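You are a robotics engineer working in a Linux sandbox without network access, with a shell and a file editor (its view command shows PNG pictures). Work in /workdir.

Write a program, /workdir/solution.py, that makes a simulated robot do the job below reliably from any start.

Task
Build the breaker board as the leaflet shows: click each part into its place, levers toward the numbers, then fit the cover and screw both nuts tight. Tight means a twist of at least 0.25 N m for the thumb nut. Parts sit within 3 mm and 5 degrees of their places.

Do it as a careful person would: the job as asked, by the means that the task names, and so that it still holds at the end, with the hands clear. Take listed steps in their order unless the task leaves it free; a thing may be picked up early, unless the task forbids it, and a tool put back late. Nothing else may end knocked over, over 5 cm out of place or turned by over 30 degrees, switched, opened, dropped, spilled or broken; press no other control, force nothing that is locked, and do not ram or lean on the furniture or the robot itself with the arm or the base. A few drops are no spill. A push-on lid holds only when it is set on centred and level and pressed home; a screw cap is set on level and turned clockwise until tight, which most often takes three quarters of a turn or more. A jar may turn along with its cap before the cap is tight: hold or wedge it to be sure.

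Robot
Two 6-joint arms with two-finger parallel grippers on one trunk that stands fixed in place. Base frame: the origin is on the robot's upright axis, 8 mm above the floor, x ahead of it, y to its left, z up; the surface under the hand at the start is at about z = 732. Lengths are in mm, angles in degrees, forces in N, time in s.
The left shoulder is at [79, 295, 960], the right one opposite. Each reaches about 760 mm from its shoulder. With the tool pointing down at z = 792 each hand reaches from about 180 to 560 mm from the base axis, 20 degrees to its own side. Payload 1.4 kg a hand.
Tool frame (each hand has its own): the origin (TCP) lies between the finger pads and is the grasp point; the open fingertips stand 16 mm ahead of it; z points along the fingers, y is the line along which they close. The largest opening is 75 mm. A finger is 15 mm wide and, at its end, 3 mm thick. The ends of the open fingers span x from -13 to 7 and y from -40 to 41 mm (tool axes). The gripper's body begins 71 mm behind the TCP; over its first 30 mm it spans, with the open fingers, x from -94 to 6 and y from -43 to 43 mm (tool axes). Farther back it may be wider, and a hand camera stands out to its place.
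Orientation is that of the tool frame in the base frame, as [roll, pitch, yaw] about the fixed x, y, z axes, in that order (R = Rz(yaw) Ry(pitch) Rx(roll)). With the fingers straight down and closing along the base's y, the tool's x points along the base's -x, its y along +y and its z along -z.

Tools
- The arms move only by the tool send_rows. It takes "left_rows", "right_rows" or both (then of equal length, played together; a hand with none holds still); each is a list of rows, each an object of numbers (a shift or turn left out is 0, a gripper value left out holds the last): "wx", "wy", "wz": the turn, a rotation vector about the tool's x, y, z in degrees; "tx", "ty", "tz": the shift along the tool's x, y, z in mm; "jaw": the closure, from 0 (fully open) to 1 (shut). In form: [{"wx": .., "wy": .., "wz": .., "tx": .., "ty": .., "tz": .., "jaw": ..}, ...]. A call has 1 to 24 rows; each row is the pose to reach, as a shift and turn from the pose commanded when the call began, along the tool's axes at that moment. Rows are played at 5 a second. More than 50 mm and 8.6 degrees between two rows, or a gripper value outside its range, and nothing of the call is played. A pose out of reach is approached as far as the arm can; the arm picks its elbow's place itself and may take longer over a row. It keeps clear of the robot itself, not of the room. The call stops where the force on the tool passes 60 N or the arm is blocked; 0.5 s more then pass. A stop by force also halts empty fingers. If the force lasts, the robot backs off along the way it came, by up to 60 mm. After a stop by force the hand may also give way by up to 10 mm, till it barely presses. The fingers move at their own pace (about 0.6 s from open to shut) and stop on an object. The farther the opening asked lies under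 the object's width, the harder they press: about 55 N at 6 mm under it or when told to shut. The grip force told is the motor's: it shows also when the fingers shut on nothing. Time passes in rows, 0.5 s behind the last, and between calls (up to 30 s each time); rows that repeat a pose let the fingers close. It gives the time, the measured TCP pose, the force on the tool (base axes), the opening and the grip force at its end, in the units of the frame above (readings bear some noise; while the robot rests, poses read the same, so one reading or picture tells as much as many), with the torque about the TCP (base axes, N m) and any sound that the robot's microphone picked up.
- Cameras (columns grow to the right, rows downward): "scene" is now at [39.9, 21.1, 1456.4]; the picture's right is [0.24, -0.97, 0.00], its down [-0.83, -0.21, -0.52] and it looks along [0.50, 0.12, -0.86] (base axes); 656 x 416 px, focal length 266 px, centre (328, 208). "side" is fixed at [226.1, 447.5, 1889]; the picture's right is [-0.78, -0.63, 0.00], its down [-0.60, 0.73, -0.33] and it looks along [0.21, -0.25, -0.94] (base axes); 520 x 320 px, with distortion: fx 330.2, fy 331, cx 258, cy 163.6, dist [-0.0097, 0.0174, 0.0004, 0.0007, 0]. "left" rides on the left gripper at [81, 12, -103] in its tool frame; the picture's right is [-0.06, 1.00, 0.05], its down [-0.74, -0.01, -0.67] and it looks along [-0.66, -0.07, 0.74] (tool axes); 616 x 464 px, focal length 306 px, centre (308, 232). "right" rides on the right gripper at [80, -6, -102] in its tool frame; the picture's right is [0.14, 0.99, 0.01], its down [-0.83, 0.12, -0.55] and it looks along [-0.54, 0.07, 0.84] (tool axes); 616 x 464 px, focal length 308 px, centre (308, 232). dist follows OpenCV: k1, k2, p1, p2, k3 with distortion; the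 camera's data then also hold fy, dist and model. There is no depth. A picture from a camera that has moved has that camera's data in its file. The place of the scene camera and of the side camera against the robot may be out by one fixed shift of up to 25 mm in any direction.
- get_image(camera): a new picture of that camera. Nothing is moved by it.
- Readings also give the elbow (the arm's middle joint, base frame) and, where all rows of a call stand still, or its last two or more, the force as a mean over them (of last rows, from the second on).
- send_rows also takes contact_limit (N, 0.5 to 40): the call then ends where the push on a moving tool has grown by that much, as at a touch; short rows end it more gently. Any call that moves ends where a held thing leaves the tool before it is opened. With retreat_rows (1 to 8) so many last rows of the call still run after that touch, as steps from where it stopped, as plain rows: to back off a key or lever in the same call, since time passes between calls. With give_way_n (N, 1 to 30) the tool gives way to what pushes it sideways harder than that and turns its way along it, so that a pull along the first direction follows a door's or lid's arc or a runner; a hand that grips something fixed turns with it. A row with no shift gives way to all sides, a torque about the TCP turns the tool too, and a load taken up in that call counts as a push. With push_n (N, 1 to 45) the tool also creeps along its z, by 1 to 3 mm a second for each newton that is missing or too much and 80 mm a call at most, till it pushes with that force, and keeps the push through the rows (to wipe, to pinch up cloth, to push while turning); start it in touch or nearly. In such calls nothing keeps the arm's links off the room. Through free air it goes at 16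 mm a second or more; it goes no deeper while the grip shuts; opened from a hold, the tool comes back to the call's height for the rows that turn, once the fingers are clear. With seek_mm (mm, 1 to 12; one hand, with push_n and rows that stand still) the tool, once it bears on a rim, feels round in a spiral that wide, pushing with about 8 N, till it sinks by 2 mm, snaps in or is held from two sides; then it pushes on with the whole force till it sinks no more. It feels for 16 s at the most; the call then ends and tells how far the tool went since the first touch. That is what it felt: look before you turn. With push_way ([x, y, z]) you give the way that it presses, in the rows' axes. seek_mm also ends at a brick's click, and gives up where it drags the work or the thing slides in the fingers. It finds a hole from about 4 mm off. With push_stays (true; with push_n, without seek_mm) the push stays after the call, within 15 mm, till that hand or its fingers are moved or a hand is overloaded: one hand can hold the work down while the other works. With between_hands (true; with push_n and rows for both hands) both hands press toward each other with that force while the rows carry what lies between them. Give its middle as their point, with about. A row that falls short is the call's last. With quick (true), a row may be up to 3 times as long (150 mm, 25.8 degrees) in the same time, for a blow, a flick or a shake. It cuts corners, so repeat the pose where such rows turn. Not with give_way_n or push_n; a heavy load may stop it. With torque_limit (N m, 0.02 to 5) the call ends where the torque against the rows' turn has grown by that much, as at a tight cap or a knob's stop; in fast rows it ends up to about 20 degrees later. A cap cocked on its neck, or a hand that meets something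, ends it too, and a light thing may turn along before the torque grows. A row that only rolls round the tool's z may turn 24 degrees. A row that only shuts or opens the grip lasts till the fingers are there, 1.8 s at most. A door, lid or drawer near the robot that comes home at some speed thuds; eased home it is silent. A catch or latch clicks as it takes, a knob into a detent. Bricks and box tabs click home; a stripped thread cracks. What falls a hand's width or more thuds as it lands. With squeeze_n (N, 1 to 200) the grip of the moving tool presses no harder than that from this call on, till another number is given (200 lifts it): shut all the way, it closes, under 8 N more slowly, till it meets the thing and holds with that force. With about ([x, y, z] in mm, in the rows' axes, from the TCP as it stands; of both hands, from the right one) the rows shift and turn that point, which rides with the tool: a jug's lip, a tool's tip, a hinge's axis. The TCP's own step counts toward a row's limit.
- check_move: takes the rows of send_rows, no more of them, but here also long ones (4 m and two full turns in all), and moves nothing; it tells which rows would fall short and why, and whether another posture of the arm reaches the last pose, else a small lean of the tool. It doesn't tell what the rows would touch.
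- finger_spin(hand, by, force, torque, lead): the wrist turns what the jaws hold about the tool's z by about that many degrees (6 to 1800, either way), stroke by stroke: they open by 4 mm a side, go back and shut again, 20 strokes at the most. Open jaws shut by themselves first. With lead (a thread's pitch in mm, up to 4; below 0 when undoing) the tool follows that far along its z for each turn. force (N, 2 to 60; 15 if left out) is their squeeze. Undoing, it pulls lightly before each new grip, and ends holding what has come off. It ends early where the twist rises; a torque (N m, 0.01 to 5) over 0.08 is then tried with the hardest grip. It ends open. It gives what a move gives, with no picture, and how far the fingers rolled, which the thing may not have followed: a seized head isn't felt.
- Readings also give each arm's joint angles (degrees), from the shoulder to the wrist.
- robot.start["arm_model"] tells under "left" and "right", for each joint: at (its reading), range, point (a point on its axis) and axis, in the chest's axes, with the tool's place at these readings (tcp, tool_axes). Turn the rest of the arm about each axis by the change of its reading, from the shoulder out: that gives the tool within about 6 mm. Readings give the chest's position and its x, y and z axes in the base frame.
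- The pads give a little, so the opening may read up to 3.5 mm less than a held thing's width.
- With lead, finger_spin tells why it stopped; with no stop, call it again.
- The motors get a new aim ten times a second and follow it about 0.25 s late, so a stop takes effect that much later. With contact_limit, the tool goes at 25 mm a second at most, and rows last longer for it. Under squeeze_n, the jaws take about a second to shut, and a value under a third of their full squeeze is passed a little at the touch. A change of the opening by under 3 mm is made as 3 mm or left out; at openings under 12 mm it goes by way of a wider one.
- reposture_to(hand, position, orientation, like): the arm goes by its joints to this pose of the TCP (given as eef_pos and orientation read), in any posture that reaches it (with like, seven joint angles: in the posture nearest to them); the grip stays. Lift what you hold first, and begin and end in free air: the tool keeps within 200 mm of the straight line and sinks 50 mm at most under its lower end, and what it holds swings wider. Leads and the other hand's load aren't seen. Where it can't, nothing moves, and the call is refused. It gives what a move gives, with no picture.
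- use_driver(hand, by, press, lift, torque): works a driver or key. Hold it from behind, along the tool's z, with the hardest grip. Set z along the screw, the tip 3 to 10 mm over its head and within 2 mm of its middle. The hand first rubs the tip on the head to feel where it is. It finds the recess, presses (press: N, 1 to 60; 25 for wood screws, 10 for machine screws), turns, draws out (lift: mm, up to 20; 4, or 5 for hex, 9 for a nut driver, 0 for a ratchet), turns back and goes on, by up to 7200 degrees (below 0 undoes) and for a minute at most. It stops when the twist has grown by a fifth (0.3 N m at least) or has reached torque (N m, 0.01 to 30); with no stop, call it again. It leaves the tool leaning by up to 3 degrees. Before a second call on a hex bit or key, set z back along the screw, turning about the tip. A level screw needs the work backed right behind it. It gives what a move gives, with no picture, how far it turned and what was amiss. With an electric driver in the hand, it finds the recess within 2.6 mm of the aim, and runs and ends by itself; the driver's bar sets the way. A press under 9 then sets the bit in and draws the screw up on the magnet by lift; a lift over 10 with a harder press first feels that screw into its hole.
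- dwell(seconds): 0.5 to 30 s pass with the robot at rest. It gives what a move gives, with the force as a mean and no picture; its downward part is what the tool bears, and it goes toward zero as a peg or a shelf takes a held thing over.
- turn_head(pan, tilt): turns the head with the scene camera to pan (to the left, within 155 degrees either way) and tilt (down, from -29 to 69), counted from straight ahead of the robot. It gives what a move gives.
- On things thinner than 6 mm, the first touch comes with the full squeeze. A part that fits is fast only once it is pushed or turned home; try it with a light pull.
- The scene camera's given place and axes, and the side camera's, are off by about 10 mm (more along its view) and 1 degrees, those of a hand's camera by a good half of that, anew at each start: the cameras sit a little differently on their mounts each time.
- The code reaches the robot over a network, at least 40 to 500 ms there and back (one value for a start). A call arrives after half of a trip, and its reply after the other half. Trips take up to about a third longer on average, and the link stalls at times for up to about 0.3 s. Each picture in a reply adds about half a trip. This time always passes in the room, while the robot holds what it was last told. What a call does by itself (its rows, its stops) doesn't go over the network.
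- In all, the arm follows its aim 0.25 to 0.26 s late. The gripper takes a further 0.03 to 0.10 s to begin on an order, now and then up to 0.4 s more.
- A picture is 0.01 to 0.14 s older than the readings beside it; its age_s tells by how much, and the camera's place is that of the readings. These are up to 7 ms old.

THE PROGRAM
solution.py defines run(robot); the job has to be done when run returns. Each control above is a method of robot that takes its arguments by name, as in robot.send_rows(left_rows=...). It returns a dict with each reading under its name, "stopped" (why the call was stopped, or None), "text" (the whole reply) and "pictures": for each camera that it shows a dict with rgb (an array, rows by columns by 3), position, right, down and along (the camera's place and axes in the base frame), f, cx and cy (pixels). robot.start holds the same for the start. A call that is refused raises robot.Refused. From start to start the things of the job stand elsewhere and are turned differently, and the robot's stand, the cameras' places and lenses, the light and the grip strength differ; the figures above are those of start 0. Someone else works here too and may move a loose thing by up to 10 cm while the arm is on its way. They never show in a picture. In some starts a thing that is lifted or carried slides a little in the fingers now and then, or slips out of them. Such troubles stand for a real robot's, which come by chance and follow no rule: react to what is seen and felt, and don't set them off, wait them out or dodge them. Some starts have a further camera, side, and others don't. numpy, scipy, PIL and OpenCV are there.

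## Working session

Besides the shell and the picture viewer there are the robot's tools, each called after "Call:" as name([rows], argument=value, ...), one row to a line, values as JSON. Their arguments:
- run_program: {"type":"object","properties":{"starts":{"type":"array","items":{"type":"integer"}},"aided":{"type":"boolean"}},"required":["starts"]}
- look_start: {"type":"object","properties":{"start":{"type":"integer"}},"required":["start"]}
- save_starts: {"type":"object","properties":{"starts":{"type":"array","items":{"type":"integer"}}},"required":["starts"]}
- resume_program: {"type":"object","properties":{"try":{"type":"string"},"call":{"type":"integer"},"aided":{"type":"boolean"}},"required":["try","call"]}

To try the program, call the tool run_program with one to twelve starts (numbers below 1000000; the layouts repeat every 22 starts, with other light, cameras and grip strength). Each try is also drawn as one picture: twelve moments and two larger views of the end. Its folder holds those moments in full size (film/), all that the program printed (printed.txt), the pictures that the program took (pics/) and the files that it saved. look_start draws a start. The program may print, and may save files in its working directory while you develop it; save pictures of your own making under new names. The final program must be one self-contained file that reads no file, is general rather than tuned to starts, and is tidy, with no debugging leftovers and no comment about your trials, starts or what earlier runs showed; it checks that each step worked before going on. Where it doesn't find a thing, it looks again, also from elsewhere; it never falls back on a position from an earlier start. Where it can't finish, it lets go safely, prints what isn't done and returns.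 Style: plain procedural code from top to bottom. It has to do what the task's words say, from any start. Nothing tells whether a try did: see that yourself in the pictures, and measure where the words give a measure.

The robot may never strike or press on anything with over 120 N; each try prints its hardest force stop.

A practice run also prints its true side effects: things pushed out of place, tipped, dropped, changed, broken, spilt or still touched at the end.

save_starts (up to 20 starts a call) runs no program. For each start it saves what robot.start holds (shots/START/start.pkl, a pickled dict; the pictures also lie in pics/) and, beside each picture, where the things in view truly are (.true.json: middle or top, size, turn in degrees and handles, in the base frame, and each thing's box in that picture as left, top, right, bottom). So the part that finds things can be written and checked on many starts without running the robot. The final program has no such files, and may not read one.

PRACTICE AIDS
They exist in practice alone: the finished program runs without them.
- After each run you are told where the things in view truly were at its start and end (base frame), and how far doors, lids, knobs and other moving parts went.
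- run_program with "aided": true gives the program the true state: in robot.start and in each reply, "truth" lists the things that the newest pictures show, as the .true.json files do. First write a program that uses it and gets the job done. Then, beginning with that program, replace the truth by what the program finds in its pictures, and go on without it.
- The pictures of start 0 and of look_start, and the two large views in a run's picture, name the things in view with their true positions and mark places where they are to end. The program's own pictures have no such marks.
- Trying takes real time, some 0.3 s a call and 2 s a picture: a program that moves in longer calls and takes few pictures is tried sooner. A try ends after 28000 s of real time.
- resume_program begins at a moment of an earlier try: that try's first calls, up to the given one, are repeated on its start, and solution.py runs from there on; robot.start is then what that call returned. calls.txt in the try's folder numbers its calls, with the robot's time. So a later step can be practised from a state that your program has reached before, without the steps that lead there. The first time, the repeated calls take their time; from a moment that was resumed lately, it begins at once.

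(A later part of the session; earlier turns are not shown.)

View /workdir/v/a.png

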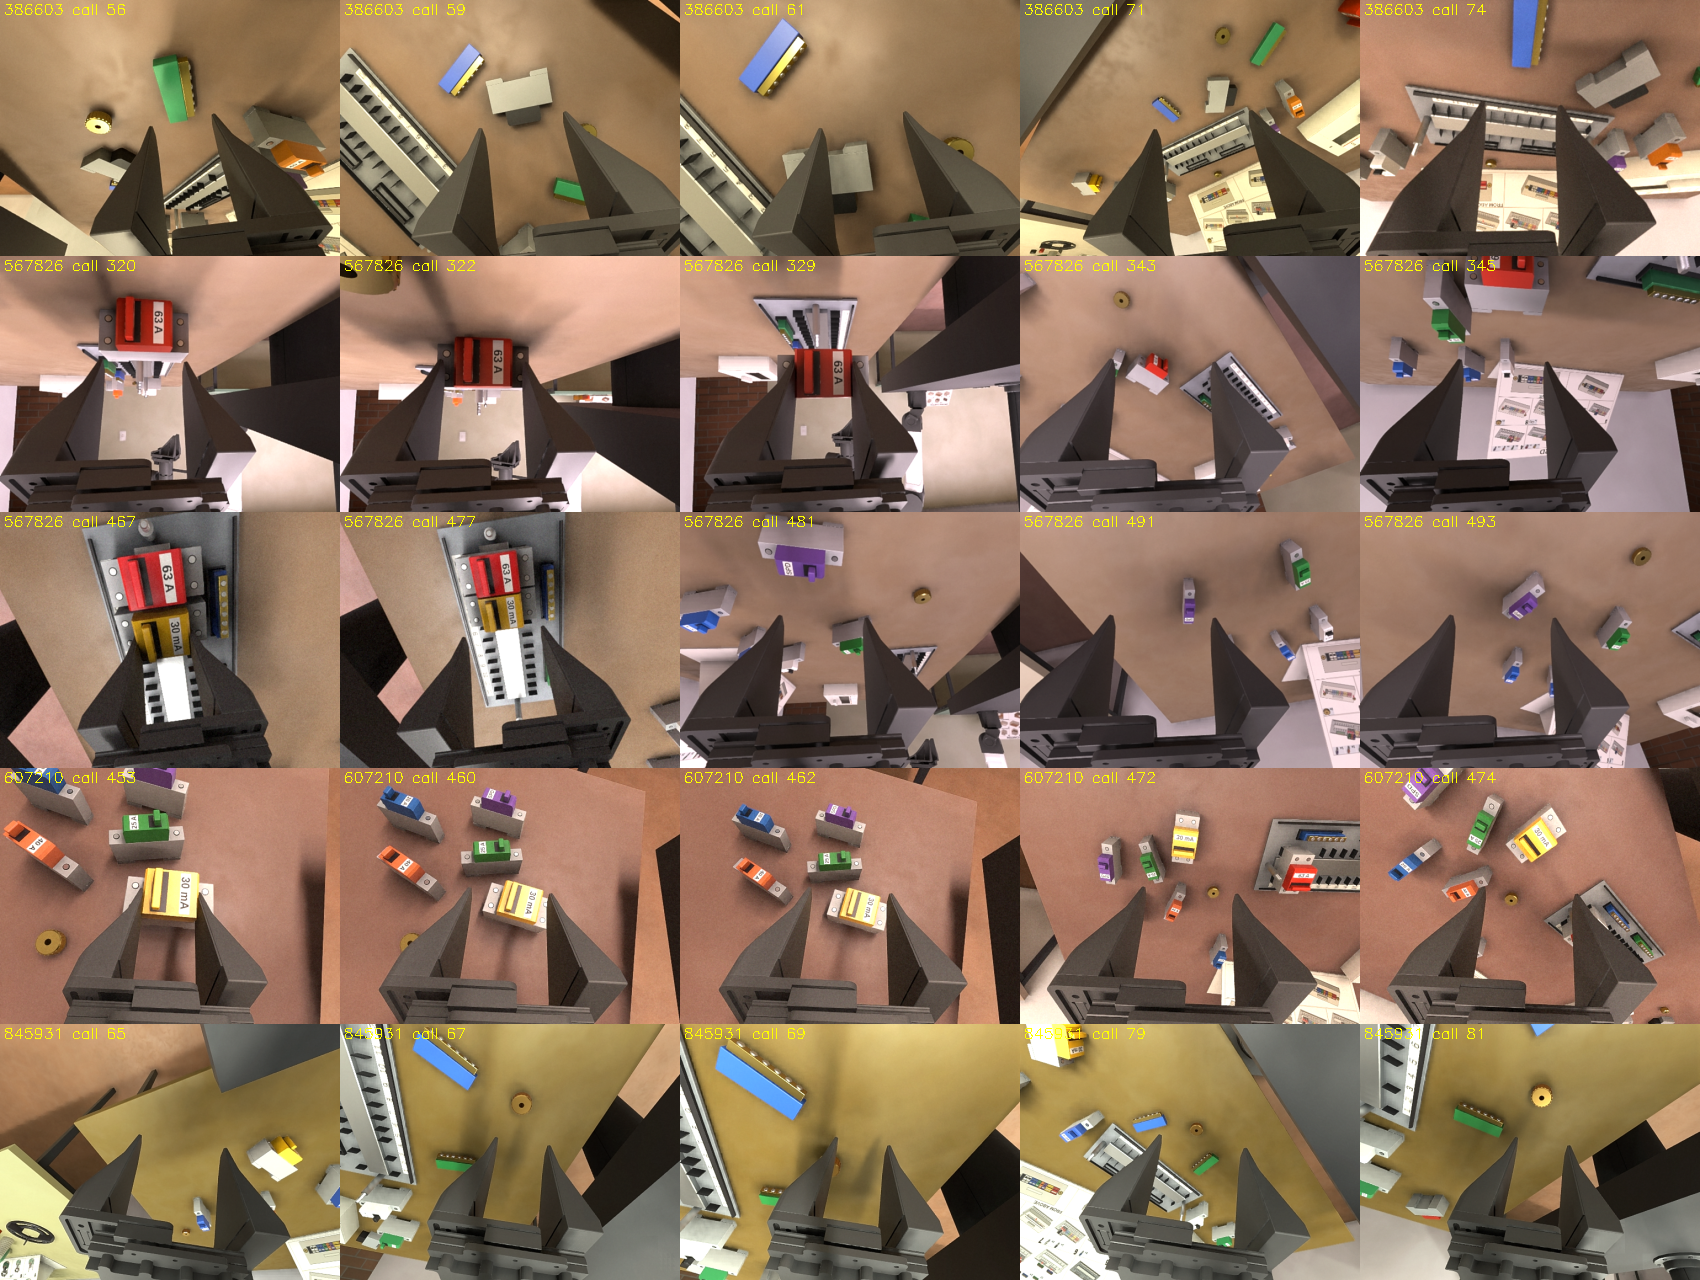

